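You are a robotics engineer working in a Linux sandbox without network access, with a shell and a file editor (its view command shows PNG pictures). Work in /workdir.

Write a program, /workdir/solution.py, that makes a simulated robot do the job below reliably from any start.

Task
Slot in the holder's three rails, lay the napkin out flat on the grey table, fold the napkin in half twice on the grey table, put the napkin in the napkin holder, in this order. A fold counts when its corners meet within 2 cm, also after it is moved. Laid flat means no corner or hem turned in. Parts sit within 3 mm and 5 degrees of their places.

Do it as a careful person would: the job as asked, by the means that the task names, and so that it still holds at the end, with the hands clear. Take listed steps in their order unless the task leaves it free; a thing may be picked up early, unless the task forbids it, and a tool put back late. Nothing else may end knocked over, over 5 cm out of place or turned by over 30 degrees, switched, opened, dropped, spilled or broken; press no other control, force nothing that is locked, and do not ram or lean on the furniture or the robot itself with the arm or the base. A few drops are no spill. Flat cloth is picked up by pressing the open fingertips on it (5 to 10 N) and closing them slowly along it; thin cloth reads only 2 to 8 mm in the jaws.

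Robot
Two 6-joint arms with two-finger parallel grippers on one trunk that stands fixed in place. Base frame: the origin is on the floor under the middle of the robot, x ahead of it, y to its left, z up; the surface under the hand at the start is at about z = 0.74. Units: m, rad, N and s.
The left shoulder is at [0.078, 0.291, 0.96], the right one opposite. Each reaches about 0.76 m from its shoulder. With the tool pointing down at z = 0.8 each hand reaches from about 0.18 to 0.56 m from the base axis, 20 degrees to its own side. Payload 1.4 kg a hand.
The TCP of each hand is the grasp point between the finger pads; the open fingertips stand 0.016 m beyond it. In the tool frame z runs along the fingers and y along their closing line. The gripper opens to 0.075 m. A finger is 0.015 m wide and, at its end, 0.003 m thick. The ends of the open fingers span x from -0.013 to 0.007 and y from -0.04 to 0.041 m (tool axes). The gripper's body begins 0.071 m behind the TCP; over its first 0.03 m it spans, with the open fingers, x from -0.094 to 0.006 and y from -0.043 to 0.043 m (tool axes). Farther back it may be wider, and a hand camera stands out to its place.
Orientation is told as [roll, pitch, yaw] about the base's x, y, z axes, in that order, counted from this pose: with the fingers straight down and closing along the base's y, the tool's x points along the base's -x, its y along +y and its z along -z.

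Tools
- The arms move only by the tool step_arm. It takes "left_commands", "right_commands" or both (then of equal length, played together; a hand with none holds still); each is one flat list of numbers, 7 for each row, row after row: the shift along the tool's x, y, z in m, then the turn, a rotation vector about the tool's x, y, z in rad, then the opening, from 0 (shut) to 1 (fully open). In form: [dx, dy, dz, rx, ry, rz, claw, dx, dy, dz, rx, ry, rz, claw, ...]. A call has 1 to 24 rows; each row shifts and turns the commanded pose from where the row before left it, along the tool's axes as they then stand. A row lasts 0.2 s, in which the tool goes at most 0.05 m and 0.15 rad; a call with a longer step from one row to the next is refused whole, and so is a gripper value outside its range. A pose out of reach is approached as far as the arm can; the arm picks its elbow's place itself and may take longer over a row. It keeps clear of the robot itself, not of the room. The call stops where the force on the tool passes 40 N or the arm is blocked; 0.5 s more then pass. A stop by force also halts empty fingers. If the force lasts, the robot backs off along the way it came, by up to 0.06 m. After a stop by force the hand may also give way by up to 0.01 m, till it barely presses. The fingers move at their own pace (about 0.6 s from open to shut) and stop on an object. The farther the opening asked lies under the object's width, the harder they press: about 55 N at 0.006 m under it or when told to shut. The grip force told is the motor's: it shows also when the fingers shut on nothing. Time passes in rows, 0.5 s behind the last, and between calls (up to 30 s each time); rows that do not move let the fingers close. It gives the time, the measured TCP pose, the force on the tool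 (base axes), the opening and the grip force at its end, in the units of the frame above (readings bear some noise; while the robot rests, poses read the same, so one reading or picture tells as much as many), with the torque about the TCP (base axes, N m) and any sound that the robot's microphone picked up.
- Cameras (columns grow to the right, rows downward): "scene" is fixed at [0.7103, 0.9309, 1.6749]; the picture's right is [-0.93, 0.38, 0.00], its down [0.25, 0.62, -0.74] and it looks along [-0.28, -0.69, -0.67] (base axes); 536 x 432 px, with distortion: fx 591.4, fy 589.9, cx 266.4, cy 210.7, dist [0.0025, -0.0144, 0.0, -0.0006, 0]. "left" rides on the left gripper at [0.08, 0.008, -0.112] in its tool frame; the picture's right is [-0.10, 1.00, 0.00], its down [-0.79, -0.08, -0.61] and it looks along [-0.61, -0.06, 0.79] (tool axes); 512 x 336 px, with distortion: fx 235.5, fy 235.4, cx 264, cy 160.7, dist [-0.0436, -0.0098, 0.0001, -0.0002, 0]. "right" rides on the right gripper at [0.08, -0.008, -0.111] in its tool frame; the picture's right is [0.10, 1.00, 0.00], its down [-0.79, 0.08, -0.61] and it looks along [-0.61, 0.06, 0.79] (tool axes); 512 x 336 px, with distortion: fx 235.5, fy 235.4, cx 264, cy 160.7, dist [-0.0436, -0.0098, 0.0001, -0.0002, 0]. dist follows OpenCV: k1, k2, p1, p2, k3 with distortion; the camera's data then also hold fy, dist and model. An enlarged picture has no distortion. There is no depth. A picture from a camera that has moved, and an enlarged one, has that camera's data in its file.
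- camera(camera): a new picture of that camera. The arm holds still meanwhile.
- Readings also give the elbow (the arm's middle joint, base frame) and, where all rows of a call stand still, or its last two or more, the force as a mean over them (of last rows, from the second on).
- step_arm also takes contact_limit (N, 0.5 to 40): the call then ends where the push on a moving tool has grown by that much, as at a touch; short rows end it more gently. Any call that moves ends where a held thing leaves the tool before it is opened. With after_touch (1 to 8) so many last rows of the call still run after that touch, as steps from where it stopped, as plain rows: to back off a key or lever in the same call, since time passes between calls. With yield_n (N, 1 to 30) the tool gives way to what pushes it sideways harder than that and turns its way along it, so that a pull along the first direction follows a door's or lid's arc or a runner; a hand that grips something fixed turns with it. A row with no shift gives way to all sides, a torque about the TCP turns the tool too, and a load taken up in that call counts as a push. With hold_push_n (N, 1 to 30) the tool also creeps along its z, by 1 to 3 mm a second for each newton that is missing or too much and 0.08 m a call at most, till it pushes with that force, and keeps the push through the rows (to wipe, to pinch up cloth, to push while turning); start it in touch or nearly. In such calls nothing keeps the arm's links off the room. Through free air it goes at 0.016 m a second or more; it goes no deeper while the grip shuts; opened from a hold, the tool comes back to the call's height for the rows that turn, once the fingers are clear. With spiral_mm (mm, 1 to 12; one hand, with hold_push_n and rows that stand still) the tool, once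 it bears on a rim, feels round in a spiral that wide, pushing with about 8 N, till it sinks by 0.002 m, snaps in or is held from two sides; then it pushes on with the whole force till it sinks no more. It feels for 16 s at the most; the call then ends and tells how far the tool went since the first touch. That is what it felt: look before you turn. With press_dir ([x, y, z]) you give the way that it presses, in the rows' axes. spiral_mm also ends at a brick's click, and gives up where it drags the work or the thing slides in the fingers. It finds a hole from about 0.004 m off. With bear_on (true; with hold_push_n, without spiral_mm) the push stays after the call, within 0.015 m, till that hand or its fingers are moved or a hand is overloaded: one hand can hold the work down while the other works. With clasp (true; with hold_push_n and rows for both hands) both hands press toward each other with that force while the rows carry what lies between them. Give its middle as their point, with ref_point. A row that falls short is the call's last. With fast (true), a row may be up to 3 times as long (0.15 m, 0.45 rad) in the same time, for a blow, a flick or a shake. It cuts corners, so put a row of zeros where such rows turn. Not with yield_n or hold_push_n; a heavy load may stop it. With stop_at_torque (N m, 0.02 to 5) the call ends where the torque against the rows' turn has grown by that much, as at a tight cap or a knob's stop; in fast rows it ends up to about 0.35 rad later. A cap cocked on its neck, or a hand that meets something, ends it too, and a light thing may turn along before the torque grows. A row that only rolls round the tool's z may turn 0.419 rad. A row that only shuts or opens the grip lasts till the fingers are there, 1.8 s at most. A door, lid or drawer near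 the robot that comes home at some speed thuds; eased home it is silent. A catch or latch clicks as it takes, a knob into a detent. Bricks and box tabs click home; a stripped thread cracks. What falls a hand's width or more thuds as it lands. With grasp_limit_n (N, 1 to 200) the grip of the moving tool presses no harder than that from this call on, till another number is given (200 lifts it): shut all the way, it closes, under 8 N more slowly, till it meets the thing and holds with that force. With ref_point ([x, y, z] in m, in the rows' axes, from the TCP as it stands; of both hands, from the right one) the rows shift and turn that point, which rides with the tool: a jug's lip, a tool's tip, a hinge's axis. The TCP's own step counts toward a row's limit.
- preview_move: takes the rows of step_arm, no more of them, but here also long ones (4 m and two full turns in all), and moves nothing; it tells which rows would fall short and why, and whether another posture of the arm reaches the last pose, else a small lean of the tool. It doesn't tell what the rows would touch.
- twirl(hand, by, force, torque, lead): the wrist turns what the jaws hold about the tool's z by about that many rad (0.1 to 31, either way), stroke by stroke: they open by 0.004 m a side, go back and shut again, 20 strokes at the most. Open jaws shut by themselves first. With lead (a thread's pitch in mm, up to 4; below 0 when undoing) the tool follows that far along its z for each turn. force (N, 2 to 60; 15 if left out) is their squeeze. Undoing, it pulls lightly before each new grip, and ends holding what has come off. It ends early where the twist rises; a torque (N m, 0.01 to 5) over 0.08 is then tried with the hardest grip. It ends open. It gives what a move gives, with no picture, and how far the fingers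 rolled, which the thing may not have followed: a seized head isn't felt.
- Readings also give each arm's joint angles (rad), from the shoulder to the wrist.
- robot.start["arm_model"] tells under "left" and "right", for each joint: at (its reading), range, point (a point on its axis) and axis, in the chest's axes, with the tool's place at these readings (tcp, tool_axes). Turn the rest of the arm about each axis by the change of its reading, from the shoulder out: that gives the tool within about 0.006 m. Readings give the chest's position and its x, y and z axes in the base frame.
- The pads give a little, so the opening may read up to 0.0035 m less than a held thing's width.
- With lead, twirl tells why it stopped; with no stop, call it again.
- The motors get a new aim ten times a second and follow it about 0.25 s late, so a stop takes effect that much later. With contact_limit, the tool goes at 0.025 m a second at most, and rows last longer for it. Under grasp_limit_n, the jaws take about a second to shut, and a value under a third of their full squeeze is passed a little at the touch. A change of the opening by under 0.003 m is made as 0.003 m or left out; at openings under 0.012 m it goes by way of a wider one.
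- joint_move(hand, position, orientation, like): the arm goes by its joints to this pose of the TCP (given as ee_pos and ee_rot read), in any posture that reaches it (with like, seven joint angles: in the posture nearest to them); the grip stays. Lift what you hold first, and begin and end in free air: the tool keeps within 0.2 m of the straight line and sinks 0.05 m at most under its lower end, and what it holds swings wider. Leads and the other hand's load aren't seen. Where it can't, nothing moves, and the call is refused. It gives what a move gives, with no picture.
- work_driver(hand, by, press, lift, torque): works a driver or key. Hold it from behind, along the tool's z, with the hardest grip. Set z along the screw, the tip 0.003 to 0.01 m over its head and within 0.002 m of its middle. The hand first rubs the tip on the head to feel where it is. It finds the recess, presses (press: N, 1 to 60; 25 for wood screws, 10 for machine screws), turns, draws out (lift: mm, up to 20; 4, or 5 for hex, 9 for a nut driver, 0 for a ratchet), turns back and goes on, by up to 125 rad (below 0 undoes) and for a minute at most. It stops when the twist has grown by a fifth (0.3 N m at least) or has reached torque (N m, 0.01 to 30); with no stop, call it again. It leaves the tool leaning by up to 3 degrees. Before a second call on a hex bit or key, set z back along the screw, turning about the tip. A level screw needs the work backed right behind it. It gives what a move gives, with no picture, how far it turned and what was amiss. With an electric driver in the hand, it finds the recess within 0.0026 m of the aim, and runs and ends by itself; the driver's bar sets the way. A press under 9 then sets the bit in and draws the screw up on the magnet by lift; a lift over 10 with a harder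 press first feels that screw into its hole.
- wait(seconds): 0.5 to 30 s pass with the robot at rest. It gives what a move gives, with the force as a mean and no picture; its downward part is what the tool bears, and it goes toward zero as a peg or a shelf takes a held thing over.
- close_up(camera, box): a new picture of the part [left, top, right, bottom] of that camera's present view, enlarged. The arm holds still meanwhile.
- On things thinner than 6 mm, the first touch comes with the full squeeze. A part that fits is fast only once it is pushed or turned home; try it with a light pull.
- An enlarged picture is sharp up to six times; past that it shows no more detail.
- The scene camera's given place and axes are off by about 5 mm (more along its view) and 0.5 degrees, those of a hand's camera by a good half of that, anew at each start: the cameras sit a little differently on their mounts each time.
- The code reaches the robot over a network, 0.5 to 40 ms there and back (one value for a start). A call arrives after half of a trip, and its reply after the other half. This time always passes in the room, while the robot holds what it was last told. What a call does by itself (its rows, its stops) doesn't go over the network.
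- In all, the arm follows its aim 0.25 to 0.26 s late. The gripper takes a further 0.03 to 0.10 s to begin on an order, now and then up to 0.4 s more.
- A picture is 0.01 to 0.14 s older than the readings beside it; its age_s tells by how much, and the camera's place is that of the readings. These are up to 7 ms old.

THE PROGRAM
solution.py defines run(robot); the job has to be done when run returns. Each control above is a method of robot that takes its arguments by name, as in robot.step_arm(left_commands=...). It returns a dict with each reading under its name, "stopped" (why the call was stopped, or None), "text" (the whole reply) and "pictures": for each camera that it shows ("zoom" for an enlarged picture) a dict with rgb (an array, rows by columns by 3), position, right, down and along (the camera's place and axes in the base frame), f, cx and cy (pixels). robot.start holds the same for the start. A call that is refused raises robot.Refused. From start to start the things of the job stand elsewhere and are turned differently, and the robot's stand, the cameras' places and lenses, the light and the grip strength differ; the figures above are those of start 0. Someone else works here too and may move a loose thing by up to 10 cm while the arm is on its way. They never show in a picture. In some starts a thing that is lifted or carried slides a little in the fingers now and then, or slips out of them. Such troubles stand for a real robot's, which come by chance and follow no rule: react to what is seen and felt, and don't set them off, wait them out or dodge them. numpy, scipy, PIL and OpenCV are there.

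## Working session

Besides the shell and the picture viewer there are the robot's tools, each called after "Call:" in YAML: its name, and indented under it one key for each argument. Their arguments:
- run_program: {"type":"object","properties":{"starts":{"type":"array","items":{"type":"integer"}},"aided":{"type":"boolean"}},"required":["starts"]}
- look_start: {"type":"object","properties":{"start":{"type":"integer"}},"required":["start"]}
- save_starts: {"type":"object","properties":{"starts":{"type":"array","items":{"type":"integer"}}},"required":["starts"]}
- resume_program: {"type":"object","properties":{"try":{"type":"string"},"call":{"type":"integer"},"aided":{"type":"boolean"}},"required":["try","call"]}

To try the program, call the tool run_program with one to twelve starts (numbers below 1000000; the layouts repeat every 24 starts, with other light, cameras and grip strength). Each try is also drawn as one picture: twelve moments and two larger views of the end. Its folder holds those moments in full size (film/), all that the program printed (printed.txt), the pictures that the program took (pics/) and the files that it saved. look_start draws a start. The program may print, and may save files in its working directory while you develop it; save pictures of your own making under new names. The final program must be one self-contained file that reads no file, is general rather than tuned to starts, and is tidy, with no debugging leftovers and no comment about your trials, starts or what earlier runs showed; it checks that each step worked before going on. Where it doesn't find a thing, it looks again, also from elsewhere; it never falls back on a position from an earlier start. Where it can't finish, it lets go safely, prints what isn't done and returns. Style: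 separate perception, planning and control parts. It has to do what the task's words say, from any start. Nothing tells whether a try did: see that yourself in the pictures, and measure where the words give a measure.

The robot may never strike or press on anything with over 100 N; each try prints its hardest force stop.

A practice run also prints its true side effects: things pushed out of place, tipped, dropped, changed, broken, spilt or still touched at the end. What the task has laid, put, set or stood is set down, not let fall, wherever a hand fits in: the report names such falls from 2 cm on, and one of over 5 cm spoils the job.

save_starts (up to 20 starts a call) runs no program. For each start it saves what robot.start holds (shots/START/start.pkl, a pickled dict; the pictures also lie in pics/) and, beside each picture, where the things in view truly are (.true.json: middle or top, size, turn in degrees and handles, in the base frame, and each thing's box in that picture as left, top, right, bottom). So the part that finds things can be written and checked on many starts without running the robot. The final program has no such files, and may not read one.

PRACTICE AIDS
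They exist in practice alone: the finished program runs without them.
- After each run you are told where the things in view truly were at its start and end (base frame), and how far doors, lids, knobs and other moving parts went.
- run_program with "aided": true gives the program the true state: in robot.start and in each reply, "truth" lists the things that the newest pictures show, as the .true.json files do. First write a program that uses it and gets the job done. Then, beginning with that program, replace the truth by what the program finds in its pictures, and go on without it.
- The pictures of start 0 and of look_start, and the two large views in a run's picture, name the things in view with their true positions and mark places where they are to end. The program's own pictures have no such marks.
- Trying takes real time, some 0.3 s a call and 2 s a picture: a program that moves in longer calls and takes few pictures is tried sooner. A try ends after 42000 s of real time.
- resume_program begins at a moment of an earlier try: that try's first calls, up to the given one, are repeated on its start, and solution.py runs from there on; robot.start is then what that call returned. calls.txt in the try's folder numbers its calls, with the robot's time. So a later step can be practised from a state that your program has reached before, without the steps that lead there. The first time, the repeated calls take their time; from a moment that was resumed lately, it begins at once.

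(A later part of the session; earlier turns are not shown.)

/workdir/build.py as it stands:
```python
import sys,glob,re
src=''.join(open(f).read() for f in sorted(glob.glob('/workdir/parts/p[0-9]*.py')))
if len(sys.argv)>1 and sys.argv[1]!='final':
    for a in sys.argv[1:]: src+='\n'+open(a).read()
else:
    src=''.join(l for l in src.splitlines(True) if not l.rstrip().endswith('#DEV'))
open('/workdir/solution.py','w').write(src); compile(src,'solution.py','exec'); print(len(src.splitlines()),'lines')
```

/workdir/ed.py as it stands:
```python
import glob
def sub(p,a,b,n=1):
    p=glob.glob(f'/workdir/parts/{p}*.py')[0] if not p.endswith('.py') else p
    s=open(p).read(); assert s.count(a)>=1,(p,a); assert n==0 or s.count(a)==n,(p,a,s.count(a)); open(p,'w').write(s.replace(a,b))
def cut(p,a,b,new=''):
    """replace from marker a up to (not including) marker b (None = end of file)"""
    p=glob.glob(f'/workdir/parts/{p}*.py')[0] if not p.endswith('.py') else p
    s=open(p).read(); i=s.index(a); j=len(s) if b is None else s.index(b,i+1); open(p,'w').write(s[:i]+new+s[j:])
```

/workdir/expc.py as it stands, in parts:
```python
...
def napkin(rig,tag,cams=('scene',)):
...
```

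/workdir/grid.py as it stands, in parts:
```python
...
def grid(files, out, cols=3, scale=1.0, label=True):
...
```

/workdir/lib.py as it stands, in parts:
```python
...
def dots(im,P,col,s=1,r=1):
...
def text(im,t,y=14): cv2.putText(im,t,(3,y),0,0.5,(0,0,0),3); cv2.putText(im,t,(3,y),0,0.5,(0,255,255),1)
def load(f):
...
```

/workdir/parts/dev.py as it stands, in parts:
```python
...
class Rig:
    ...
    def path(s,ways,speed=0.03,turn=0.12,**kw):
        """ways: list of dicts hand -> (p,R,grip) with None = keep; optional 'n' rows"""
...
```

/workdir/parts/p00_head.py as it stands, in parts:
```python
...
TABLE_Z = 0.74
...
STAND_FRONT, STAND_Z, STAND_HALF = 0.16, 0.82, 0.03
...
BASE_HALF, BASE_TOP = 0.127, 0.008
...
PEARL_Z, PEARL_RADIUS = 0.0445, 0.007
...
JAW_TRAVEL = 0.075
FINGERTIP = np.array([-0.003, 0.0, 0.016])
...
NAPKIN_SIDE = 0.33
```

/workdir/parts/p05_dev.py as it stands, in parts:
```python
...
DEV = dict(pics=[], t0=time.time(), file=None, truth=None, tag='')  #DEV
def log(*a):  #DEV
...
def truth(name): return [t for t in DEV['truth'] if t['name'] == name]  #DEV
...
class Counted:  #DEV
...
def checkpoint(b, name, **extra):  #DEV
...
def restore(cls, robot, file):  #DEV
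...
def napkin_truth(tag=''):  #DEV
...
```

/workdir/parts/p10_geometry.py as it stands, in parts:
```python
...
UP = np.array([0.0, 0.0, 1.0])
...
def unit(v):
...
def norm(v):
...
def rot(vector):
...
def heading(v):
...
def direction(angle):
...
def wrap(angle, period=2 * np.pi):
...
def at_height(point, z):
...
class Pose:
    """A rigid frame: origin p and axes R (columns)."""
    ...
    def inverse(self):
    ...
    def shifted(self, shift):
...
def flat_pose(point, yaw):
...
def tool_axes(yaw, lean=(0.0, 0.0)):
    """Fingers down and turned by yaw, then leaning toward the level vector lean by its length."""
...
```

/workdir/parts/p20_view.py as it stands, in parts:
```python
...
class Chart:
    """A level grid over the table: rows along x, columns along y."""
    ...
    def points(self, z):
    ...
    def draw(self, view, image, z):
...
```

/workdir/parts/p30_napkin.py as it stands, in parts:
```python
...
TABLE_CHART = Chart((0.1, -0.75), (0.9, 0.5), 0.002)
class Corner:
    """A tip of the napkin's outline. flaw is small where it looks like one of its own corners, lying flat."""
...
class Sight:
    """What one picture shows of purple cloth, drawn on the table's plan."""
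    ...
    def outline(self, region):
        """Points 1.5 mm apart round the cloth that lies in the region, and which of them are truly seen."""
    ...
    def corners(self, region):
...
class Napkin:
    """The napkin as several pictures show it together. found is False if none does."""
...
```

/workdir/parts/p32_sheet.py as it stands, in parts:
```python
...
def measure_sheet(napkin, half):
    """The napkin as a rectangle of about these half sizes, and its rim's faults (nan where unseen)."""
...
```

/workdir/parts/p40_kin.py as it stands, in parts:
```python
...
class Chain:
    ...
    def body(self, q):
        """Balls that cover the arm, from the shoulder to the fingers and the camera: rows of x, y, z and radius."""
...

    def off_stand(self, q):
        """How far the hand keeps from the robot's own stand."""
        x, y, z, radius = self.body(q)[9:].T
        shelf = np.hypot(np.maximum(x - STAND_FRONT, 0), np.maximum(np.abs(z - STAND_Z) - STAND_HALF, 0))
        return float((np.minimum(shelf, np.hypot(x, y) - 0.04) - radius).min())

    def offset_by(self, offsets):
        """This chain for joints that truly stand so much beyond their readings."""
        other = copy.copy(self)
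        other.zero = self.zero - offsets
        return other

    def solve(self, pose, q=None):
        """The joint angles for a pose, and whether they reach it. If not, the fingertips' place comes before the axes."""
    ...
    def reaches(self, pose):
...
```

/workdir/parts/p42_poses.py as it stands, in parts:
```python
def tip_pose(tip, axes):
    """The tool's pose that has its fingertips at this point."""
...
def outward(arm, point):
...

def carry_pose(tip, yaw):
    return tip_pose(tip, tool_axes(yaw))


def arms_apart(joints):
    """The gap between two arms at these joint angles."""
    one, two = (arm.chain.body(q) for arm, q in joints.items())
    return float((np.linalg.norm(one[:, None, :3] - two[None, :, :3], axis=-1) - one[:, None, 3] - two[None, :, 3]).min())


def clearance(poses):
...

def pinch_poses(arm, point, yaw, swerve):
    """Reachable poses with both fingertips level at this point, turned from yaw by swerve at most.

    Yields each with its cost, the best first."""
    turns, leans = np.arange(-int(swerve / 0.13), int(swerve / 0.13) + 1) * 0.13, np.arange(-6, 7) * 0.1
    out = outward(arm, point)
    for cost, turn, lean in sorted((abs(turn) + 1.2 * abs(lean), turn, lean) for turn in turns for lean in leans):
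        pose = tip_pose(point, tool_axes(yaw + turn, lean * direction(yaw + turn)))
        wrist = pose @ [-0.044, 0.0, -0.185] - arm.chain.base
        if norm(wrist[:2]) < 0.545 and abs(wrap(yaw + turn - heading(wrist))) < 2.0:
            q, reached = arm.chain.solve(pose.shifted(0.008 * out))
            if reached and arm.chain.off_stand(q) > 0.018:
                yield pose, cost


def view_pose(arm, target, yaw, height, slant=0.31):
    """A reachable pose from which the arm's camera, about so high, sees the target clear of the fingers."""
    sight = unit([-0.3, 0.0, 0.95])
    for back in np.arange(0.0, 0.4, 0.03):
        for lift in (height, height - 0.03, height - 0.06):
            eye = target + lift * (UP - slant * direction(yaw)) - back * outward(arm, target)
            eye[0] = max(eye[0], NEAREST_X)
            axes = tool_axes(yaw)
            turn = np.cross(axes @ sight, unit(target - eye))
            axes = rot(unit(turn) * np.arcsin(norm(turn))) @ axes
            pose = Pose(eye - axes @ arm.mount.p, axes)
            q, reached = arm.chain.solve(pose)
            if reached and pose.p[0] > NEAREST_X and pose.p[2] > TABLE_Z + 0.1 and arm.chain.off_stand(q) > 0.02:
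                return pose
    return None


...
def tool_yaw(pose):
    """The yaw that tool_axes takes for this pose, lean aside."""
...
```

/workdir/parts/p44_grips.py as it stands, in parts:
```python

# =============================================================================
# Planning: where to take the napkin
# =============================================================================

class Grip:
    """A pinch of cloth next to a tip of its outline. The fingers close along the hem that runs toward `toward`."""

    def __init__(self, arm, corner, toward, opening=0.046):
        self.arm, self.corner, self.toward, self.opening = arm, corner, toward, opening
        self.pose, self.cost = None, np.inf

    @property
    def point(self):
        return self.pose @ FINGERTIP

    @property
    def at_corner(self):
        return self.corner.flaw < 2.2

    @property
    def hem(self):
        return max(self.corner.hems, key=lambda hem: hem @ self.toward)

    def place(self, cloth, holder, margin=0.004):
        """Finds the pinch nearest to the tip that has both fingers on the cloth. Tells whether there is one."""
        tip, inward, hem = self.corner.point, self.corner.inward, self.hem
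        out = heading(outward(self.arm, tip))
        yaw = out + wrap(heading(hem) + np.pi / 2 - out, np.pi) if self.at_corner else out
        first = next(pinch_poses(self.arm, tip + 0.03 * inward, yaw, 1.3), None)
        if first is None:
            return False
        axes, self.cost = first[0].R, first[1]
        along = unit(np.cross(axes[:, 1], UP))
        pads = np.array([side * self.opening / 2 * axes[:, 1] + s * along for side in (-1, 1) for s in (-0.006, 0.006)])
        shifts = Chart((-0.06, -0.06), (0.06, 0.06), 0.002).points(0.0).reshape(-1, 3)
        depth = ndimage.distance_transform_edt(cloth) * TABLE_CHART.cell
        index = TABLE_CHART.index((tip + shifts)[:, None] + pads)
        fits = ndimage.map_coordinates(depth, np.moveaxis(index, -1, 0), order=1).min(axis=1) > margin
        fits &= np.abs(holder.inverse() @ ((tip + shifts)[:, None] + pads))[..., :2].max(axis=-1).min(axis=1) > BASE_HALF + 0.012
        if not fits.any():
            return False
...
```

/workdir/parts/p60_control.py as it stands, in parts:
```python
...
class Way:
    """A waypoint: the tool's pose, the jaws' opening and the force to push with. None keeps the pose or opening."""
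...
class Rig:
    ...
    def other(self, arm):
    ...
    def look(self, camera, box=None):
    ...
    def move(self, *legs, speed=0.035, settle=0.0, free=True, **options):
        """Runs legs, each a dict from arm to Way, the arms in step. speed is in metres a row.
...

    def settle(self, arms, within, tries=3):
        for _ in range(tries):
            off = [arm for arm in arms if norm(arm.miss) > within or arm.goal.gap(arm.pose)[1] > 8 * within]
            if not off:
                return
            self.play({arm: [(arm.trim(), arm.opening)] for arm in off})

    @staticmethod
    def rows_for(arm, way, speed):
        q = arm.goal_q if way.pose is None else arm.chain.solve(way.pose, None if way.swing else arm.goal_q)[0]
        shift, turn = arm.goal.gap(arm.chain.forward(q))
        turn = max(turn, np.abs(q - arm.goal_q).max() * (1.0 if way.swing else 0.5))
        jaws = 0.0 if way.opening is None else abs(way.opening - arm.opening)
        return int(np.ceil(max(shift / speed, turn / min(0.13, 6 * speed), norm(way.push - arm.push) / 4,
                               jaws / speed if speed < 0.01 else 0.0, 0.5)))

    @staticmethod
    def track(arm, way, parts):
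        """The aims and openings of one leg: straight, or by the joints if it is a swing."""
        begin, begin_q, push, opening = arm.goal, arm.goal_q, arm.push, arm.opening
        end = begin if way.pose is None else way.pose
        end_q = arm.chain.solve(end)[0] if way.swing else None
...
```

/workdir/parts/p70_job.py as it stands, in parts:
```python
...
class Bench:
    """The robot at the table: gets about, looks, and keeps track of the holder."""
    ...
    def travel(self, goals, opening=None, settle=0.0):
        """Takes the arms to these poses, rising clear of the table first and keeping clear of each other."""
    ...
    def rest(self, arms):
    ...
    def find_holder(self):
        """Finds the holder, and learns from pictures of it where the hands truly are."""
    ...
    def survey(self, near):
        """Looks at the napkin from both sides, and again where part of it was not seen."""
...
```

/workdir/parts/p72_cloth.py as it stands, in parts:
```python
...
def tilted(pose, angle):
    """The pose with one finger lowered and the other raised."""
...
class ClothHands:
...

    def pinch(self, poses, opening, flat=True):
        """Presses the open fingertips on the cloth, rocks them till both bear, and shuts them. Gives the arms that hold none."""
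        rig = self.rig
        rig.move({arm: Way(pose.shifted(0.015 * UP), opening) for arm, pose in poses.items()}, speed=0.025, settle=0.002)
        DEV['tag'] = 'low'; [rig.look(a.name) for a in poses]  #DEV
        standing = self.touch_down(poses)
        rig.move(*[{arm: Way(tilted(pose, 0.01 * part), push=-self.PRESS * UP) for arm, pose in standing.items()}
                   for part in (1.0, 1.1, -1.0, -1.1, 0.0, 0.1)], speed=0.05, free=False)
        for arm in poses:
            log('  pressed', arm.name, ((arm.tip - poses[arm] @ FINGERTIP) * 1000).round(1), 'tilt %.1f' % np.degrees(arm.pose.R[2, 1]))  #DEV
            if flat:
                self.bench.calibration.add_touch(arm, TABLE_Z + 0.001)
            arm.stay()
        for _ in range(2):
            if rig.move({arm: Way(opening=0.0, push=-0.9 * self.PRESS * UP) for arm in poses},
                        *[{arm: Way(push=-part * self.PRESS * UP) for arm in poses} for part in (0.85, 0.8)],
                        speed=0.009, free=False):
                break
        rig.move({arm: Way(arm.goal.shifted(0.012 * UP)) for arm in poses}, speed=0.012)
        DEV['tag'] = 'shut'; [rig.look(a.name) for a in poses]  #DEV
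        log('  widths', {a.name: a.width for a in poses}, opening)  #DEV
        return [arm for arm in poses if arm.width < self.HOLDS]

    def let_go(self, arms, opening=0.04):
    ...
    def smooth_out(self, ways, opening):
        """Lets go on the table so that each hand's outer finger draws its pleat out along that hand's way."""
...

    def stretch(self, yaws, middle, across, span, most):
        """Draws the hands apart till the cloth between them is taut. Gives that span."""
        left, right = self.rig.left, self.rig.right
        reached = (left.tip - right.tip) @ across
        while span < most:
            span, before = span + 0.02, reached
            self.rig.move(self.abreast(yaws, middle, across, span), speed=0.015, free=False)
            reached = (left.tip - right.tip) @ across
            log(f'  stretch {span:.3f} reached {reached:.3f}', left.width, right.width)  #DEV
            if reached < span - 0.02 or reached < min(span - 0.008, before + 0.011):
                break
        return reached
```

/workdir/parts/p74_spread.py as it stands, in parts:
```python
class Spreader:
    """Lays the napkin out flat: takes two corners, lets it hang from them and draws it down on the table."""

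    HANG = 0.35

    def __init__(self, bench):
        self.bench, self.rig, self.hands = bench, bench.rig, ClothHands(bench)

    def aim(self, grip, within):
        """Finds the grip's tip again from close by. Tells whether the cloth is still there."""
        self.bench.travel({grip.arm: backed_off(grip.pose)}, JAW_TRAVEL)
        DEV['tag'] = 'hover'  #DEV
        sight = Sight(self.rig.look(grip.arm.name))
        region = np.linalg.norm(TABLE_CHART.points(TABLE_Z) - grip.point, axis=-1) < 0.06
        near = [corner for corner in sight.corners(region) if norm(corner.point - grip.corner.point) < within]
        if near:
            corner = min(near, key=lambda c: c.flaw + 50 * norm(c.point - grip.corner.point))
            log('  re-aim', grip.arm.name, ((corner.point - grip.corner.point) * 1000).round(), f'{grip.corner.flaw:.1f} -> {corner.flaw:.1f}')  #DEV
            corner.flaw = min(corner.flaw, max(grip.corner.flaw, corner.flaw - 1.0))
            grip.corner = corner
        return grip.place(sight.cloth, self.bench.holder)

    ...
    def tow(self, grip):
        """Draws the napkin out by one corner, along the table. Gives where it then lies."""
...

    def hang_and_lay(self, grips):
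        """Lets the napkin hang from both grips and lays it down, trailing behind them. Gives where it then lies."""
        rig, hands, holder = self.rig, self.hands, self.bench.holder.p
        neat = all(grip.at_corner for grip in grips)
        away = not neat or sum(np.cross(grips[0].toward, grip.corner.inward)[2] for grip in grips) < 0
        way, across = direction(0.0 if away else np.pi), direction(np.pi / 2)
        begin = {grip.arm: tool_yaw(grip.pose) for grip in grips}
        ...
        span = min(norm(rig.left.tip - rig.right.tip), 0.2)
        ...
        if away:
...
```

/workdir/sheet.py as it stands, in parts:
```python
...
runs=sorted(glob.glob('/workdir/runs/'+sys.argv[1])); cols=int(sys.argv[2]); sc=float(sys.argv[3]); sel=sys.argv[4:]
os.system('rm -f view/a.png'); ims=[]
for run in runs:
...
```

View /workdir/view/a.png

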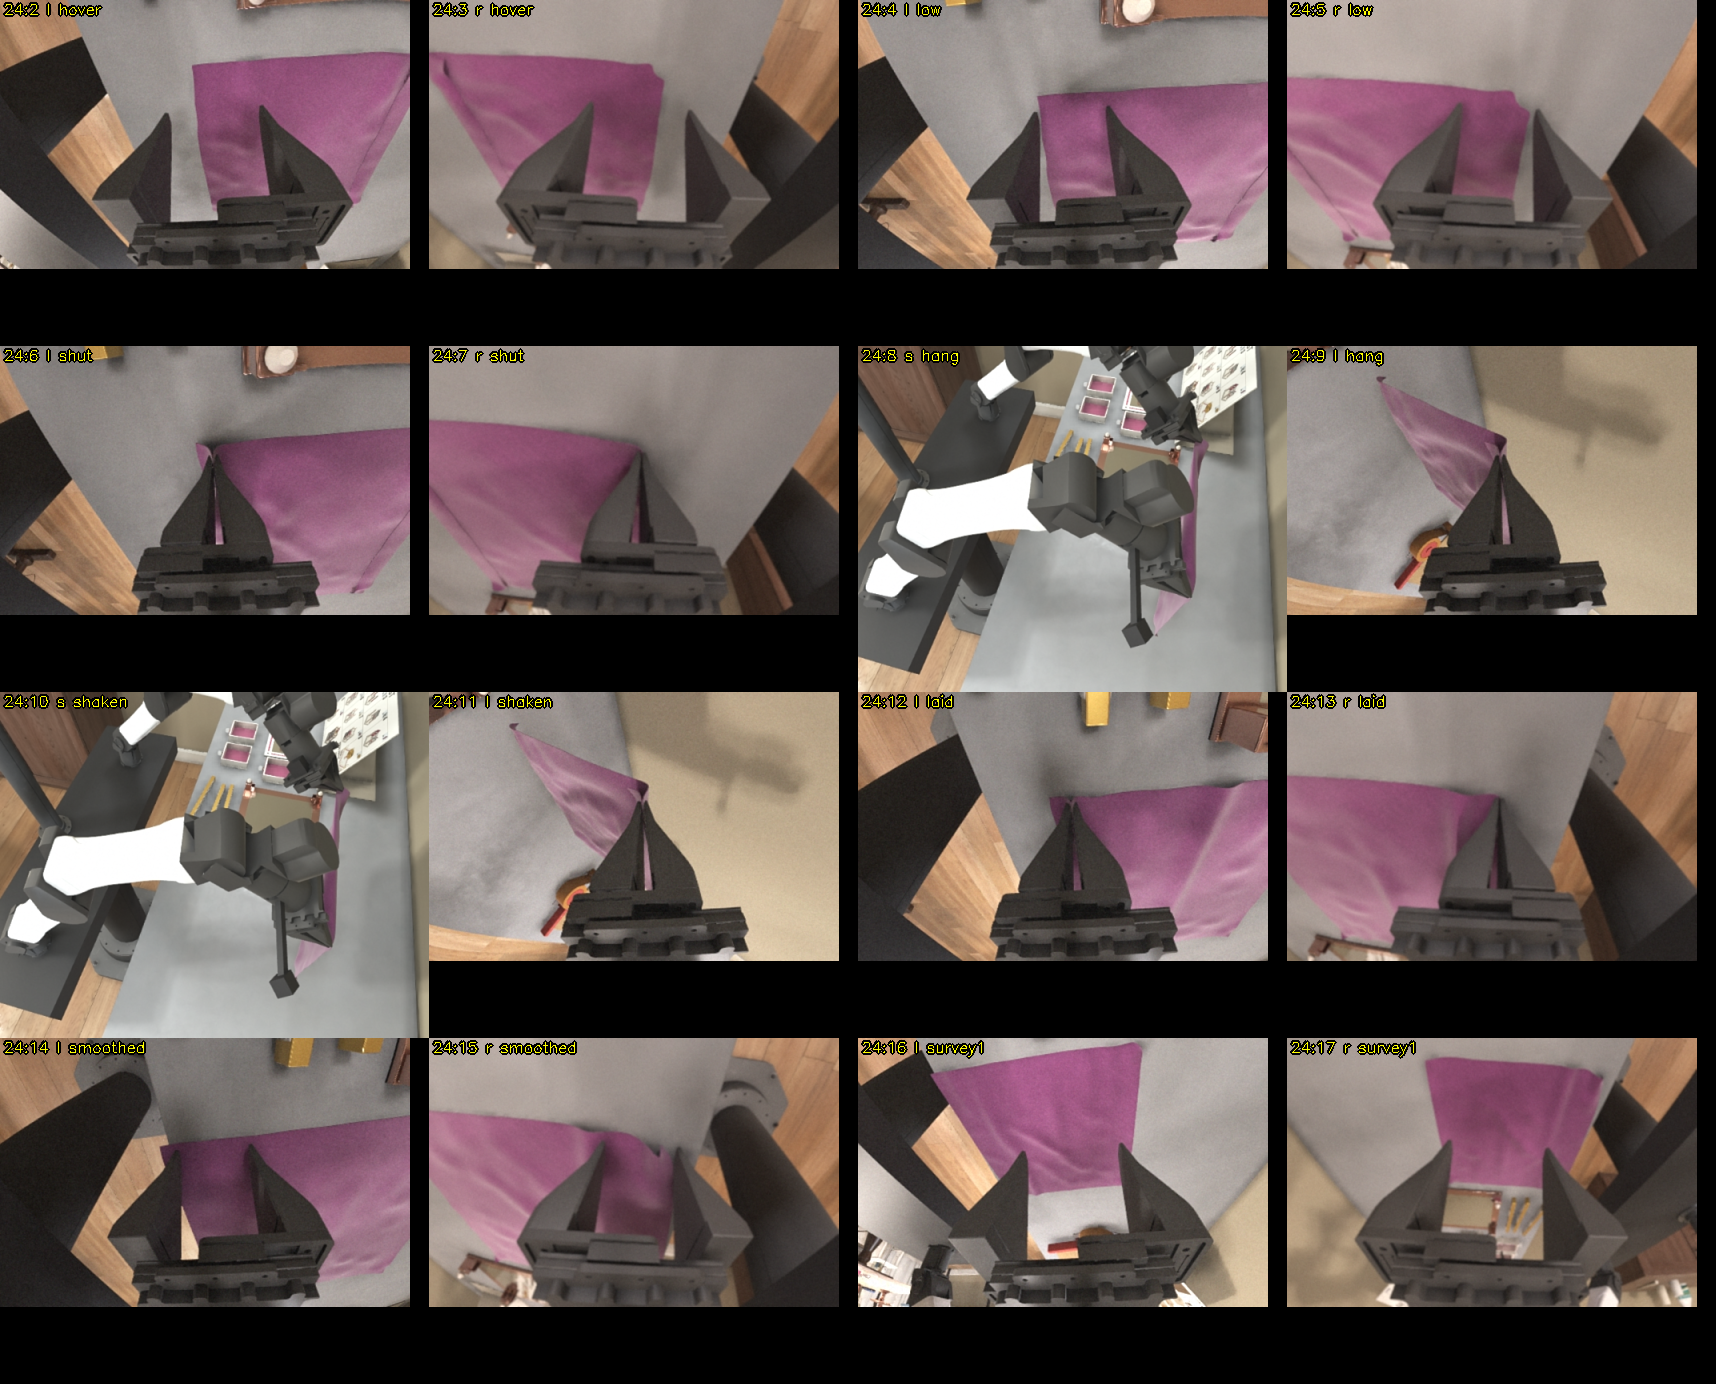

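```bash
cd /workdir
python3 - <<'E'
from ed import *
cut('p40','    def off_stand(self, q):','    def offset_by','''    def off_box(self, q, frame, half):
        """How far the hand keeps from a box, given by the pose of its middle and its half sizes."""
        balls = self.body(q)[9:]
        return float((np.linalg.norm(np.maximum(np.abs(frame.inverse() @ balls[:, :3]) - half, 0), axis=1) - balls[:, 3]).min())

    def off_stand(self, q):
        """How far the hand keeps from the robot's own stand: its shelf and its mast."""
        return min(self.off_box(q, Pose([0.0, 0.0, STAND_Z]), (STAND_FRONT, 1.0, STAND_HALF)),
                   self.off_box(q, Pose(), (0.035, 0.035, 2.0)))

''')
cut('p42','def carry_pose','def arms_apart','''def carry_pose(tip, yaw, lean=0.0):
    """The fingers leaning by so much about their closing line, away from the camera's side."""
    return tip_pose(tip, tool_axes(yaw, lean * direction(yaw)))


''')
cut('p42','def pinch_poses','def view_pose','''def off_holder(arm, q, holder):
    return arm.chain.off_box(q, holder, (BASE_HALF, BASE_HALF, PEARL_Z + PEARL_RADIUS))


def pinch_pose(arm, point, yaw, swerve, holder, lean=0.0):
    """A reachable pose with both fingertips level at this point, turned from yaw by swerve at most, and its cost.

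    It leans by lean or more, if it can."""
    turns = np.arange(-int(swerve / 0.13), int(swerve / 0.13) + 1) * 0.13
    out = outward(arm, point)
    for cost, turn, lean in sorted((abs(turn) + 0.8 * abs(part - lean), turn, part) for turn in turns
                                   for part in np.arange(-6, 7) * 0.1):
        pose = carry_pose(point, yaw + turn, lean)
        wrist = pose @ [-0.044, 0.0, -0.185] - arm.chain.base
        if norm(wrist[:2]) < 0.545 and abs(wrap(yaw + turn - heading(wrist))) < 2.0:
            q, reached = arm.chain.solve(pose.shifted(0.008 * out))
            if reached and arm.chain.off_stand(q) > 0.022 and off_holder(arm, q, holder) > -0.008:
                return pose, cost
    return None, np.inf


''')
open('parts/p44_grips.py','w').write('''

# =============================================================================
# Planning: where to take the napkin
# =============================================================================

class Grip:
    """A pinch of cloth next to a tip of its outline. It raises a pleat along the hem that runs toward `toward`."""

    def __init__(self, arm, corner, toward, opening=0.05):
        self.arm, self.corner, self.toward, self.opening = arm, corner, toward, opening
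        self.pose, self.cost, self.lean = None, np.inf, 0.0

    @property
    def point(self):
        return self.pose @ FINGERTIP

    @property
    def at_corner(self):
        return self.corner.flaw < 2.6

    @property
    def hem(self):
        return max(self.corner.hems, key=lambda hem: hem @ self.toward) if self.at_corner else self.toward

    def place(self, cloth, holder, margin=0.006):
        """Finds the pinch nearest to the tip that has both fingers on the cloth. Tells whether there is one."""
        tip = self.corner.point
        pose, cost = pinch_pose(self.arm, tip + 0.03 * self.corner.inward, heading(self.hem), 1.6, holder, self.lean)
        if pose is None:
            return False
        along = unit(np.cross(pose.R[:, 1], UP))
        pads = np.array([side * self.opening / 2 * pose.R[:, 1] + s * along for side in (-1, 1) for s in (-0.006, 0.006)])
        shifts = Chart((-0.06, -0.06), (0.06, 0.06), 0.002).points(0.0).reshape(-1, 3)
        depth = ndimage.distance_transform_edt(cloth) * TABLE_CHART.cell
        index = TABLE_CHART.index((tip + shifts)[:, None] + pads)
        fits = ndimage.map_coordinates(depth, np.moveaxis(index, -1, 0), order=1).min(axis=1) > margin
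        fits &= np.abs(holder.inverse() @ ((tip + shifts)[:, None] + pads))[..., :2].max(axis=-1).min(axis=1) > BASE_HALF + 0.012
        if not fits.any():
            return False
        shift = shifts[fits][np.linalg.norm(shifts[fits], axis=1).argmin()]
        self.pose, self.cost = tip_pose(at_height(tip + shift, TABLE_Z), pose.R), cost
        return True


def backed_off(pose, back=0.09):
    return pose.shifted(-back * pose.R[:, 2])


def grip_choices(napkin):
    """The corner-like tips, and the outermost points all round."""
    choices = [corner for corner in napkin.corners if corner.flaw < 3.5]
    for angle in np.arange(0, 2 * np.pi, np.pi / 8):
        tip = napkin.points[(napkin.points @ direction(angle)).argmax()]
        if all(norm(tip - other.point) > 0.03 for other in choices):
            inward = unit(napkin.points[np.linalg.norm(napkin.points - tip, axis=1) < 0.04].mean(axis=0) - tip)
            choices.append(Corner(tip, inward, (rot(0.7 * UP) @ inward, rot(-0.7 * UP) @ inward), 4.5))
    return choices


def pair_cost(one, two, shun):
    """Small for two tips that may well be the corners of one hem, with one on the left."""
    line, span = unit(two.point - one.point), norm(two.point - one.point)
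    cost = 6 * max(0.0, NAPKIN_SIDE - span) + 60 * max(0.0, span - NAPKIN_SIDE - 0.03) + 0.6 * (1 + line[1])
    for corner, toward in ((one, line), (two, -line)):
        cost += np.clip(corner.flaw, 1.4, 4.5) + sum(weight for tip, weight in shun if norm(corner.point - tip) < 0.04)
        cost += 4 * (1 - max(hem @ toward for hem in corner.hems))
    return cost - 1.5 * min(np.cross(line, one.inward)[2] * np.cross(line, two.inward)[2], 0.4)


def choose_grips(napkin, left, right, holder, shun=()):
    """A grip for each hand, as likely as can be on two corners of one hem. None if there is no pair.

    shun lists tips, each with what it costs to take it."""
    choices = grip_choices(napkin)
    pairs = [(pair_cost(one, two, shun), one, two) for one in choices for two in choices
             if norm(two.point - one.point) > 0.15 and unit(two.point - one.point)[1] < -0.1]
    best, beyond = (np.inf, None), set()
    for cost, one, two in sorted(pairs, key=lambda pair: pair[0])[:40]:
        if cost > best[0]:
            break
        grips = [Grip(left, one, unit(two.point - one.point)), Grip(right, two, unit(one.point - two.point))]
        for lean in (0.0, 0.3, 0.6):
            for grip in grips:
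                grip.lean = lean
                if (grip.arm, grip.corner) in beyond or not grip.place(napkin.mask, holder):
                    beyond.add((grip.arm, grip.corner))
            if any((grip.arm, grip.corner) in beyond for grip in grips):
                break
            if min(clearance({grip.arm: backed_off(grip.pose, back) for grip in grips}) for back in (0.0, 0.09)) > 0.03:
                best = min(best, (cost + sum(max(0.0, grip.cost - 0.4) for grip in grips), grips), key=lambda pair: pair[0])
                break
    return best[1]


def choose_tow(napkin, arms, holder, shun=()):
    """A grip for one hand, on the likeliest corner that it reaches. None if there is none."""
    def cost(corner):
        return corner.flaw + sum(weight for tip, weight in shun if norm(corner.point - tip) < 0.04)

    for corner in sorted(grip_choices(napkin), key=cost):
        for arm in sorted(arms, key=lambda arm: norm((corner.point - arm.chain.base)[:2])):
            grip = Grip(arm, corner, outward(arm, corner.point))
            if grip.place(napkin.mask, holder):
                return grip
    return None
''')
sub('p72','''        for _ in range(2):
            if rig.move({arm: Way(opening=0.0''','''        DEV['tag'] = 'low'; [rig.look(a.name) for a in poses]  #DEV
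        for _ in range(2):
            if rig.move({arm: Way(opening=0.0''')
sub('p72','''        DEV['tag'] = 'low'; [rig.look(a.name) for a in poses]  #DEV
        standing =''','''        standing =''')
cut('p72','    @staticmethod\n    def abreast','    def stretch','''    @staticmethod
    def abreast(yaws, middle, across, span):
        """The leg that holds the hands so far apart about a middle; across points to the left hand."""
        lean = np.clip(4 * (0.28 - span), 0.0, 0.6)
        return {arm: Way(carry_pose(middle + arm.side * span / 2 * across, yaw, lean)) for arm, yaw in yaws.items()}

''')
cut('p74','    def aim(self','    def tow','''    def aim(self, grips):
        """Hovers over the grips and finds their tips again from close by."""
        self.bench.travel({grip.arm: backed_off(grip.pose) for grip in grips}, JAW_TRAVEL)
        DEV['tag'] = 'hover'  #DEV
        for grip in grips:
            sight = Sight(self.rig.look(grip.arm.name))
            region = np.linalg.norm(TABLE_CHART.points(TABLE_Z) - grip.point, axis=-1) < 0.06
            near = [corner for corner in sight.corners(region)
                    if norm(corner.point - grip.corner.point) < 0.035 and corner.inward @ grip.corner.inward > 0.6]
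            corner = min(near, key=lambda c: c.flaw + 50 * norm(c.point - grip.corner.point), default=None)
            if corner is not None and corner.flaw < 3.5:
                log('  re-aim', grip.arm.name, ((corner.point - grip.corner.point) * 1000).round(), f'{grip.corner.flaw:.1f} -> {corner.flaw:.1f}')  #DEV
                corner.flaw = min(corner.flaw, grip.corner.flaw)
                grip.corner = corner
            grip.place(sight.cloth | ~sight.known & region, self.bench.holder)

    def take(self, grips):
        """Pinches the cloth at the grips. Gives those that hold none."""
        for tilt in (0.0, 0.02, -0.02, 0.0):
            self.aim(grips)
            empty = self.hands.pinch({grip.arm: tilted(grip.pose, tilt) for grip in grips}, grips[0].opening,
                                     [grip.arm for grip in grips if grip.corner.flaw < 1.8])
            grips = [grip for grip in grips if grip.arm in empty]
            if not grips:
                break
            for grip in grips:
                grip.opening += 0.004
        return grips

''')
sub('p72','def pinch(self, poses, opening, flat=True):','def pinch(self, poses, opening, on_table=()):')
sub('p72','            if flat:\n','            if arm in on_table:\n')
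cut('p74','    def hang_and_lay',None,'''    def lift(self, grips, top):
        """Lifts both grips till the hem hangs across at top, and draws it taut. Gives the hands' yaws and span."""
        rig, hands, across = self.rig, self.hands, direction(np.pi / 2)
        begin = {grip.arm: tool_yaw(grip.pose) for grip in grips}
        yaws = {grip.arm: begin[grip.arm] + wrap(heading(-grip.arm.side * across) - heading(grip.hem)) for grip in grips}
        line, middle = rig.left.tip - rig.right.tip, at_height((rig.left.tip + rig.right.tip) / 2, TABLE_Z + 0.12)
        span = min(norm(line), NAPKIN_SIDE - 0.04)
        rig.move({arm: Way(arm.goal.shifted(0.08 * UP)) for arm in yaws},
                 *[hands.abreast({arm: begin[arm] + part * (yaws[arm] - begin[arm]) for arm in yaws}, middle + part * (top - middle),
                                 direction(heading(line) + part * wrap(np.pi / 2 - heading(line))), span + part * max(0.0, 0.18 - span))
                   for part in (0.25, 0.5, 0.75, 1.0)], speed=0.03)
        return yaws, hands.stretch(yaws, top, across, max(span, 0.18), 0.42)

    def hang_and_lay(self, grips):
        """Lets the napkin hang from both grips and lays it down, trailing behind them. Gives where the grips end."""
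        rig, hands, holder = self.rig, self.hands, self.bench.holder.p
        neat = all(grip.at_corner for grip in grips)
        away = not neat or sum(np.cross(grips[0].toward, grip.corner.inward)[2] for grip in grips) < 0
        way, across = direction(0.0 if away else np.pi), direction(np.pi / 2)
        near, left_y = max(holder[0] - 0.275, 0.225), holder[1] - BASE_HALF - 0.025
        top = np.array([0.28 if away else near + 0.37, left_y - NAPKIN_SIDE / 2, TABLE_Z + self.HANG])
        yaws, span = self.lift(grips, top)
        DEV['tag'] = 'hang'; rig.look('scene'); napkin_truth(f'hang span {span:.3f} away {away} neat {neat} yaws {np.round(list(yaws.values()), 2)}')  #DEV
        end = np.array([near + (0.3 if away else 0.06), left_y - max(NAPKIN_SIDE, span + 0.025) / 2, TABLE_Z + 0.012])
        low = end + 0.012 * UP - 0.015 * way
        rig.move(*[hands.abreast(yaws, top + part * (low - top), across, span) for part in np.linspace(0.2, 1, 5)],
                 hands.abreast(yaws, end, across, span), speed=0.025, free=False)
        hands.smooth_out({arm: way for arm in yaws}, 0.05)
        return [end + 0.045 * way + side * (span / 2 + 0.01) * across for side in (1, -1)], end - 0.11 * way
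''')
sub('p74','    HANG = 0.35','    HANG = 0.33')
E
cat > exp.py <<'E'
def run(robot):
    DEV['limit']=2000; DEV['truth']=robot.start.get('truth')
    b=Bench(Counted(robot)); rig=b.rig; b.find_holder(); sp=Spreader(b)
    near=b.holder.p+[-.06,-.37,0]; shun=[]
    for k in range(6):
        DEV['tag']=f'survey{k}'; n=b.survey(near); napkin_truth(f'round {k} area {n.area:.4f}')
        sheet,faults=measure_sheet(n,[NAPKIN_SIDE/2]*2); log('SHEET',sheet.frame.p,round(sheet.frame.yaw,2),sheet.half*2,'unseen',np.isnan(faults).sum(),'worst',np.sort(np.nan_to_num(faults))[::-1][:4]*1000)
        log('corners',[(tuple((c.point[:2]*1000).round().astype(int).tolist()),round(c.flaw,1)) for c in n.corners if c.flaw<3.5])
        checkpoint(b,f'r{k}',near=n.centre,shun=shun); near=n.centre
        oc=np.array(truth('napkin')[0]['own_corners'])
        if k==5 or truth('napkin')[0]['lies_open']>.975 and np.linalg.norm(oc-np.roll(oc,1,0),axis=1).min()>.318 or time.time()-DEV['t0']>1400: break
        g=choose_grips(n,rig.left,rig.right,b.holder,shun)
        if g is None:
            g=choose_tow(n,b.arms,b.holder,shun); log('TOW',g.arm.name,g.corner.point,g.corner.flaw); b.rest([rig.other(g.arm)])
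            if not sp.take([g]): near=sp.tow(g); shun=[]
            else: shun.append((g.corner.point,2))
            continue
        log('GRIPS',[(x.corner.point[:2].round(3).tolist(),round(float(x.corner.flaw),1),round(float(x.cost),2),x.lean) for x in g])
        empty=sp.take(g)
        if not empty: tips,near=sp.hang_and_lay(g); shun=[(t,.7) for t in tips]
        else: log('TAKE FAILED'); shun+=[(x.corner.point,2) for x in empty]; sp.hands.let_go(b.arms)
E
python3 build.py exp.py
cat > t2.py <<'E'
# offline: grip choice on recorded surveys
from lib import *
class Fake:
    Refused=Exception
ims=[]
for run in sorted(glob.glob('runs/'+sys.argv[1])):
    R=[(pickle.load(open(f,'rb'))['tag'],f) for f in sorted(glob.glob(run+'/rec/*.pkl'))]
    for k in map(int,sys.argv[2].split(',')):
        if not os.path.exists(f'{run}/ck_r{k}.pkl'): continue
        fr=Fake(); fr.start=None; DEV['file']=open('/dev/null','w'); b,ex=restore(Bench,fr,f'{run}/ck_r{k}.pkl')
        D=[load(f) for t,f in R if t==f'survey{k}']; n=Napkin([Sight(d['view']) for d in D],b.keep_out); t0=time.time()
        g=choose_grips(n,b.rig.left,b.rig.right,b.holder,ex.get('shun',()))
        T=[t for d in D for t in (d['truth'] or []) if t['name']=='napkin'][0]; oc=np.array(T['own_corners'])
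        def who(p): d=np.linalg.norm(oc[:,:2]-p[:2],axis=1); return f'c{d.argmin()}@{d.min()*1000:.0f}'
        print(run[-2:],k,T['lies_open'],f'{time.time()-t0:.1f}s',None if g is None else [(who(x.corner.point),round(float(x.corner.flaw),1),round(float(x.cost),2),x.lean) for x in g],'| seen',[(who(c.point),round(c.flaw,1)) for c in n.corners if c.flaw<3.5])
E
python3 t2.py '017*' 0,1,2
```

```text
1481 lines
24 0 0.37 0.2s [('c1@67', 3.5, 0.0, 0.6), ('c2@26', 1.7, 0.0, 0.6)] | seen [('c2@26', 1.7), ('c2@57', 2.1), ('c3@19', 3.1), ('c3@43', 3.2), ('c2@114', 3.4), ('c1@67', 3.5)]
24 1 0.53 0.2s [('c1@20', 3.5, 0.08, 0.0), ('c2@2', 0.8, 0.47, 0.0)] | seen [('c2@2', 0.8), ('c2@91', 2.8), ('c0@129', 3.0), ('c1@20', 3.5)]
24 2 0.87 0.1s [('c1@25', 2.3, 1.39, 0.0), ('c2@27', 1.5, 0.87, 0.0)] | seen [('c0@4', 0.9), ('c2@27', 1.5), ('c1@25', 2.3)]
30 0 0.32 0.2s [('c3@7', 1.4, 0.08, 0.3), ('c2@7', 0.8, 0.0, 0.3)] | seen [('c2@7', 0.8), ('c3@7', 1.4), ('c0@62', 1.9), ('c1@14', 2.2), ('c0@94', 2.8), ('c3@59', 3.4), ('c1@47', 3.4)]
30 1 0.69 0.1s [('c0@8', 0.6, 0.48, 0.0), ('c1@7', 1.3, 0.0, 0.0)] | seen [('c0@8', 0.6), ('c1@7', 1.3), ('c0@70', 3.3)]
30 2 0.94 0.3s [('c3@39', 4.5, 0.16, 0.0), ('c2@10', 1.3, 0.0, 0.0)] | seen [('c1@9', 1.3), ('c2@10', 1.3), ('c1@36', 1.4), ('c0@6', 2.7)]
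31 0 0.34 0.4s [('c1@23', 1.6, 1.04, 0.6), ('c2@54', 1.4, 0.32, 0.6)] | seen [('c3@17', 1.1), ('c2@54', 1.4), ('c1@23', 1.6), ('c0@51', 1.7), ('c2@38', 3.2)]
31 1 0.72 0.1s [('c0@42', 2.7, 0.0, 0.0), ('c3@20', 1.1, 0.0, 0.0)] | seen [('c3@20', 1.1), ('c2@18', 1.2), ('c0@71', 2.6), ('c0@42', 2.7)]
31 2 0.63 0.5s [('c0@29', 1.9, 0.0, 0.3), ('c3@14', 0.6, 0.0, 0.3)] | seen [('c3@14', 0.6), ('c2@20', 1.2), ('c0@114', 1.9), ('c0@29', 1.9), ('c0@56', 2.5), ('c0@8', 3.0)]
34 0 0.33 0.1s [('c0@56', 1.7, 0.24, 0.3), ('c3@35', 2.4, 0.0, 0.3)] | seen [('c0@56', 1.7), ('c3@35', 2.4), ('c0@67', 2.8), ('c3@39', 3.1)]
34 1 0.47 0.1s [('c0@50', 2.0, 0.87, 0.0), ('c1@67', 3.2, 0.0, 0.0)] | seen [('c0@50', 2.0), ('c2@70', 2.5), ('c1@67', 3.2), ('c2@36', 3.5)]
34 2 0.45 0.8s None | seen [('c2@70', 2.2), ('c2@28', 2.3)]
41 0 0.35 0.2s [('c1@61', 3.0, 0.0, 0.3), ('c2@3', 0.9, 0.0, 0.3)] | seen [('c2@3', 0.9), ('c3@8', 0.9), ('c0@63', 2.9), ('c0@62', 2.9), ('c1@61', 3.0), ('c3@162', 3.2)]
41 1 0.33 0.3s [('c0@47', 2.5, 1.78, 0.0), ('c1@63', 2.7, 0.08, 0.0)] | seen [('c2@74', 1.6), ('c0@47', 2.5), ('c1@63', 2.7), ('c1@70', 3.0)]
41 2 0.39 0.4s [('c1@64', 2.2, 0.0, 0.6), ('c2@88', 2.9, 0.45, 0.6)] | seen [('c1@64', 2.2), ('c2@88', 2.9), ('c0@9', 2.9), ('c2@94', 3.1), ('c1@106', 3.3)]
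44 0 0.35 0.1s [('c3@2', 1.4, 0.24, 0.0), ('c2@18', 1.5, 0.52, 0.0)] | seen [('c3@2', 1.4), ('c2@18', 1.5), ('c2@59', 2.2), ('c0@47', 2.4), ('c0@44', 2.8)]
44 1 0.72 0.1s [('c0@5', 1.0, 0.61, 0.0), ('c1@52', 1.4, 0.0, 0.0)] | seen [('c0@5', 1.0), ('c1@52', 1.4), ('c2@8', 2.2), ('c1@135', 2.8), ('c1@5', 3.5)]
44 2 0.67 0.6s [('c3@8', 4.5, 0.0, 0.3), ('c2@95', 4.5, 0.0, 0.3)] | seen []
```

```bash
cd /workdir && cat > t3.py <<'E'
# per-sight top-down views with detected corners: t3.py runglob tag cols [cell] [half]
from lib import *
os.system('rm -f view/a.png'); ims=[]; cell=float(sys.argv[4]) if len(sys.argv)>4 else .0008; H=float(sys.argv[5]) if len(sys.argv)>5 else .17
for run in sorted(sum([glob.glob('runs/'+g) for g in sys.argv[1].split(',')],[])):
    D=[load(f) for f in sorted(glob.glob(run+'/rec/*.pkl')) if pickle.load(open(f,'rb'))['tag'] in sys.argv[2].split(',')]
    for d in D:
        T=[t for t in (d['truth'] or []) if t['name']=='napkin']
        if not T: continue
        c=np.array(T[0]['middle']); ch=Chart(c-H,c+H,cell); v=d['view']; s=Sight(v)
        im=np.dstack([ch.draw(v,v.rgb[...,k],TABLE_Z+.001) for k in (2,1,0)]); im=np.clip(im*170/np.percentile(im,80),0,255).astype(np.uint8)[::-1,::-1].copy()
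        def px(p): return np.array(ch.shape)[::-1]-1-ch.index(p)[...,::-1]
        reg=np.linalg.norm(TABLE_CHART.points(TABLE_Z)-c,axis=-1)<.15
        for p in np.array(T[0]['own_corners']): dots(im,px(p),(0,255,0),1,2.5)
        for k in s.corners(reg):
            if k.flaw<4: dots(im,px(k.point),(0,255,255),1,2); cv2.putText(im,' '.join(f'{abs(x):.1f}' for x in k.flaws),tuple(px(k.point).astype(int)+[-40,-6]),0,.36,(255,0,0) if k.flaw>2 else (0,0,0),1)
        text(im,f"{run[-2:]} {d['cam']} {d['tag']}"); ims.append(im)
grid(ims,'view/a.png',int(sys.argv[3])); print(len(ims))
E
python3 t3.py '017*24,017*31,017*34,017*41' survey0 4
```

```text
Traceback (most recent call last):
  File "/workdir/t3.py", line 9, in <module>
    c=np.array(T[0]['middle']); ch=Chart(c-H,c+H,cell); v=d['view']; s=Sight(v)
               ~~~~^^^^^^^^^^
KeyError: 'middle'
```

View /workdir/view/a.png

```text
The path /workdir/view/a.png does not exist. Please provide a valid path.
```

```bash
cd /workdir && python3 - <<'E'
from lib import *
d=load('runs/017_start24/rec/013.pkl'); print([t for t in d['truth'] if t['name']=='napkin'])
E
sed -i "s/np.array(T\[0\]\['middle'\])/np.array(T[0].get('center',T[0].get('centre',np.mean(T[0]['own_corners'],0))))/" t3.py; python3 t3.py '017*24,017*31,017*34,017*41' survey0 4
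```

```text
[{'name': 'napkin', 'centre': [0.458, -0.135, 0.755], 'corners': [[0.316, -0.134, 0.741], [0.438, -0.277, 0.743], [0.541, -0.25, 0.748], [0.502, -0.035, 0.764]], 'top_z': 0.79, 'own_corners': [[0.472, -0.083, 0.741], [0.554, -0.101, 0.756], [0.523, -0.224, 0.741], [0.333, -0.131, 0.741]], 'lies_open': 0.37}]
8
```

View /workdir/view/a.png

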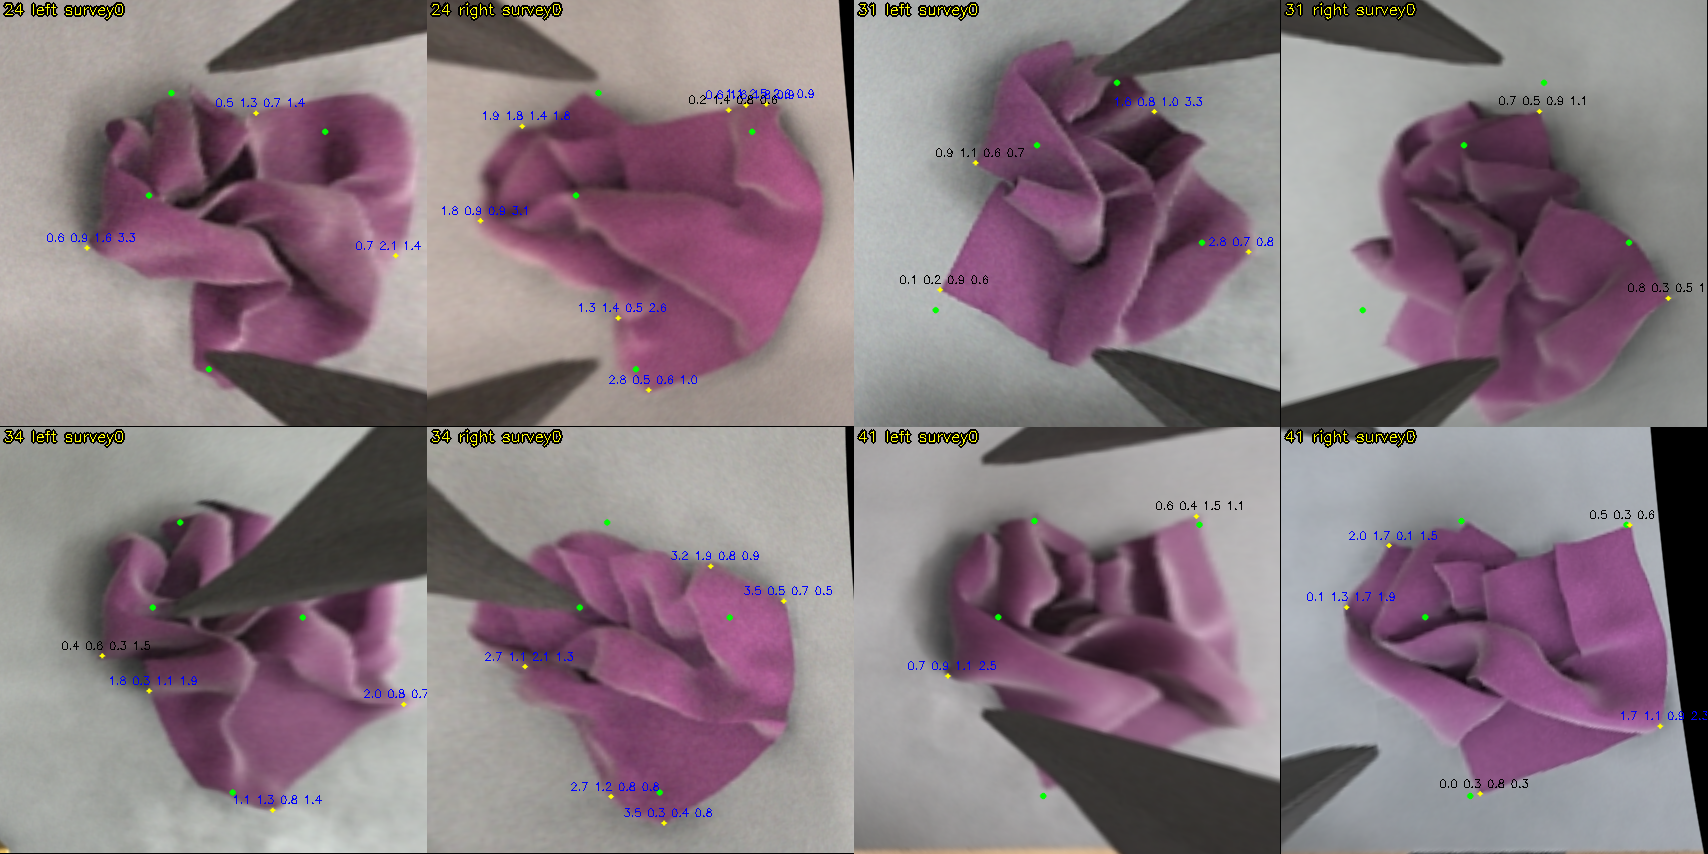

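```bash
cd /workdir && cat > t4.py <<'E'
from lib import *
class Fake: Refused=Exception; start=None
DEV['file']=open('/dev/null','w'); b,ex=restore(Bench,Fake(),'runs/017_start41/ck_r0.pkl')
H=flat_pose([.49,.255,.74],0)
for a in b.arms:
  for yaw in (-a.side*1.57,):
    print(a.name,yaw)
    for x in np.arange(.22,.66,.04):
        print(f'{x:.2f}',' '.join('%4.1f'%min(pinch_pose(a,np.array([x,y,.74]),yaw,1.6,H)[1],9.9) for y in np.arange(.1,-.46,-.05)))
for yaw in (-1.57,-1,-.5,0):
    p=carry_pose([.27,-.16,.74],yaw); q,ok=b.rig.left.chain.solve(p); print(yaw,ok,b.rig.left.chain.off_stand(q))
E
python3 t4.py
```

```text
left -1.57
0.22  0.4  0.4  0.4  0.4  0.4  1.4  1.4  9.9  9.9  9.9  9.9  9.9
0.26  0.0  0.0  0.0  0.0  0.0  0.1  0.2  0.4  9.9  9.9  9.9  9.9
0.30  0.0  0.0  0.0  0.0  0.0  0.2  0.2  0.5  9.9  9.9  9.9  9.9
0.34  0.0  0.0  0.0  0.0  0.0  0.2  0.3  0.6  9.9  9.9  9.9  9.9
0.38  0.0  0.0  0.0  0.0  0.2  0.2  0.4  9.9  9.9  9.9  9.9  9.9
0.42  0.0  0.0  0.0  0.1  0.2  0.4  0.7  9.9  9.9  9.9  9.9  9.9
0.46  0.0  0.0  0.1  0.2  0.3  0.6  9.9  9.9  9.9  9.9  9.9  9.9
0.50  0.0  0.1  0.2  0.4  0.5  9.9  9.9  9.9  9.9  9.9  9.9  9.9
0.54  0.2  0.3  0.4  0.6  9.9  9.9  9.9  9.9  9.9  9.9  9.9  9.9
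0.58  1.0  0.6  0.9  9.9  9.9  9.9  9.9  9.9  9.9  9.9  9.9  9.9
0.62  1.7  1.1  9.9  9.9  9.9  9.9  9.9  9.9  9.9  9.9  9.9  9.9
0.66  9.9  9.9  9.9  9.9  9.9  9.9  9.9  9.9  9.9  9.9  9.9  9.9
right 1.57
0.22  0.4  0.4  0.4  0.4  0.4  0.3  0.3  0.3  0.3  0.3  0.3  0.3
0.26  0.0  0.0  0.0  0.0  0.0  0.0  0.0  0.0  0.0  0.0  0.0  0.1
0.30  0.0  0.0  0.0  0.0  0.0  0.0  0.0  0.0  0.0  0.0  0.0  0.1
0.34  0.0  0.0  0.0  0.0  0.0  0.0  0.0  0.0  0.0  0.0  0.0  0.0
0.38  0.2  0.0  0.0  0.0  0.0  0.0  0.0  0.0  0.0  0.0  0.0  0.0
0.42  0.2  0.1  0.0  0.0  0.0  0.0  0.0  0.0  0.0  0.0  0.0  0.0
0.46  0.3  0.2  0.1  0.0  0.0  0.0  0.0  0.0  0.0  0.0  0.0  0.0
0.50  0.5  0.4  0.2  0.1  0.0  0.0  0.0  0.0  0.0  0.0  0.0  0.0
0.54  9.9  0.6  0.4  0.3  0.2  0.0  0.0  0.0  0.0  0.0  0.0  0.0
0.58  9.9  9.9  0.9  0.6  0.5  0.4  0.2  0.1  0.0  0.0  0.0  0.2
0.62  9.9  9.9  9.9  1.1  0.9  0.9  0.8  0.8  0.7  0.6  0.6  0.6
0.66  9.9  9.9  9.9  9.9  9.9  1.5  1.4  1.3  1.4  1.5  1.6  2.0
-1.57 False 0.057837217659516986
-1 False 0.04486937099818211
-0.5 False 0.021771591838206896
0 True 0.017601827760440687
```

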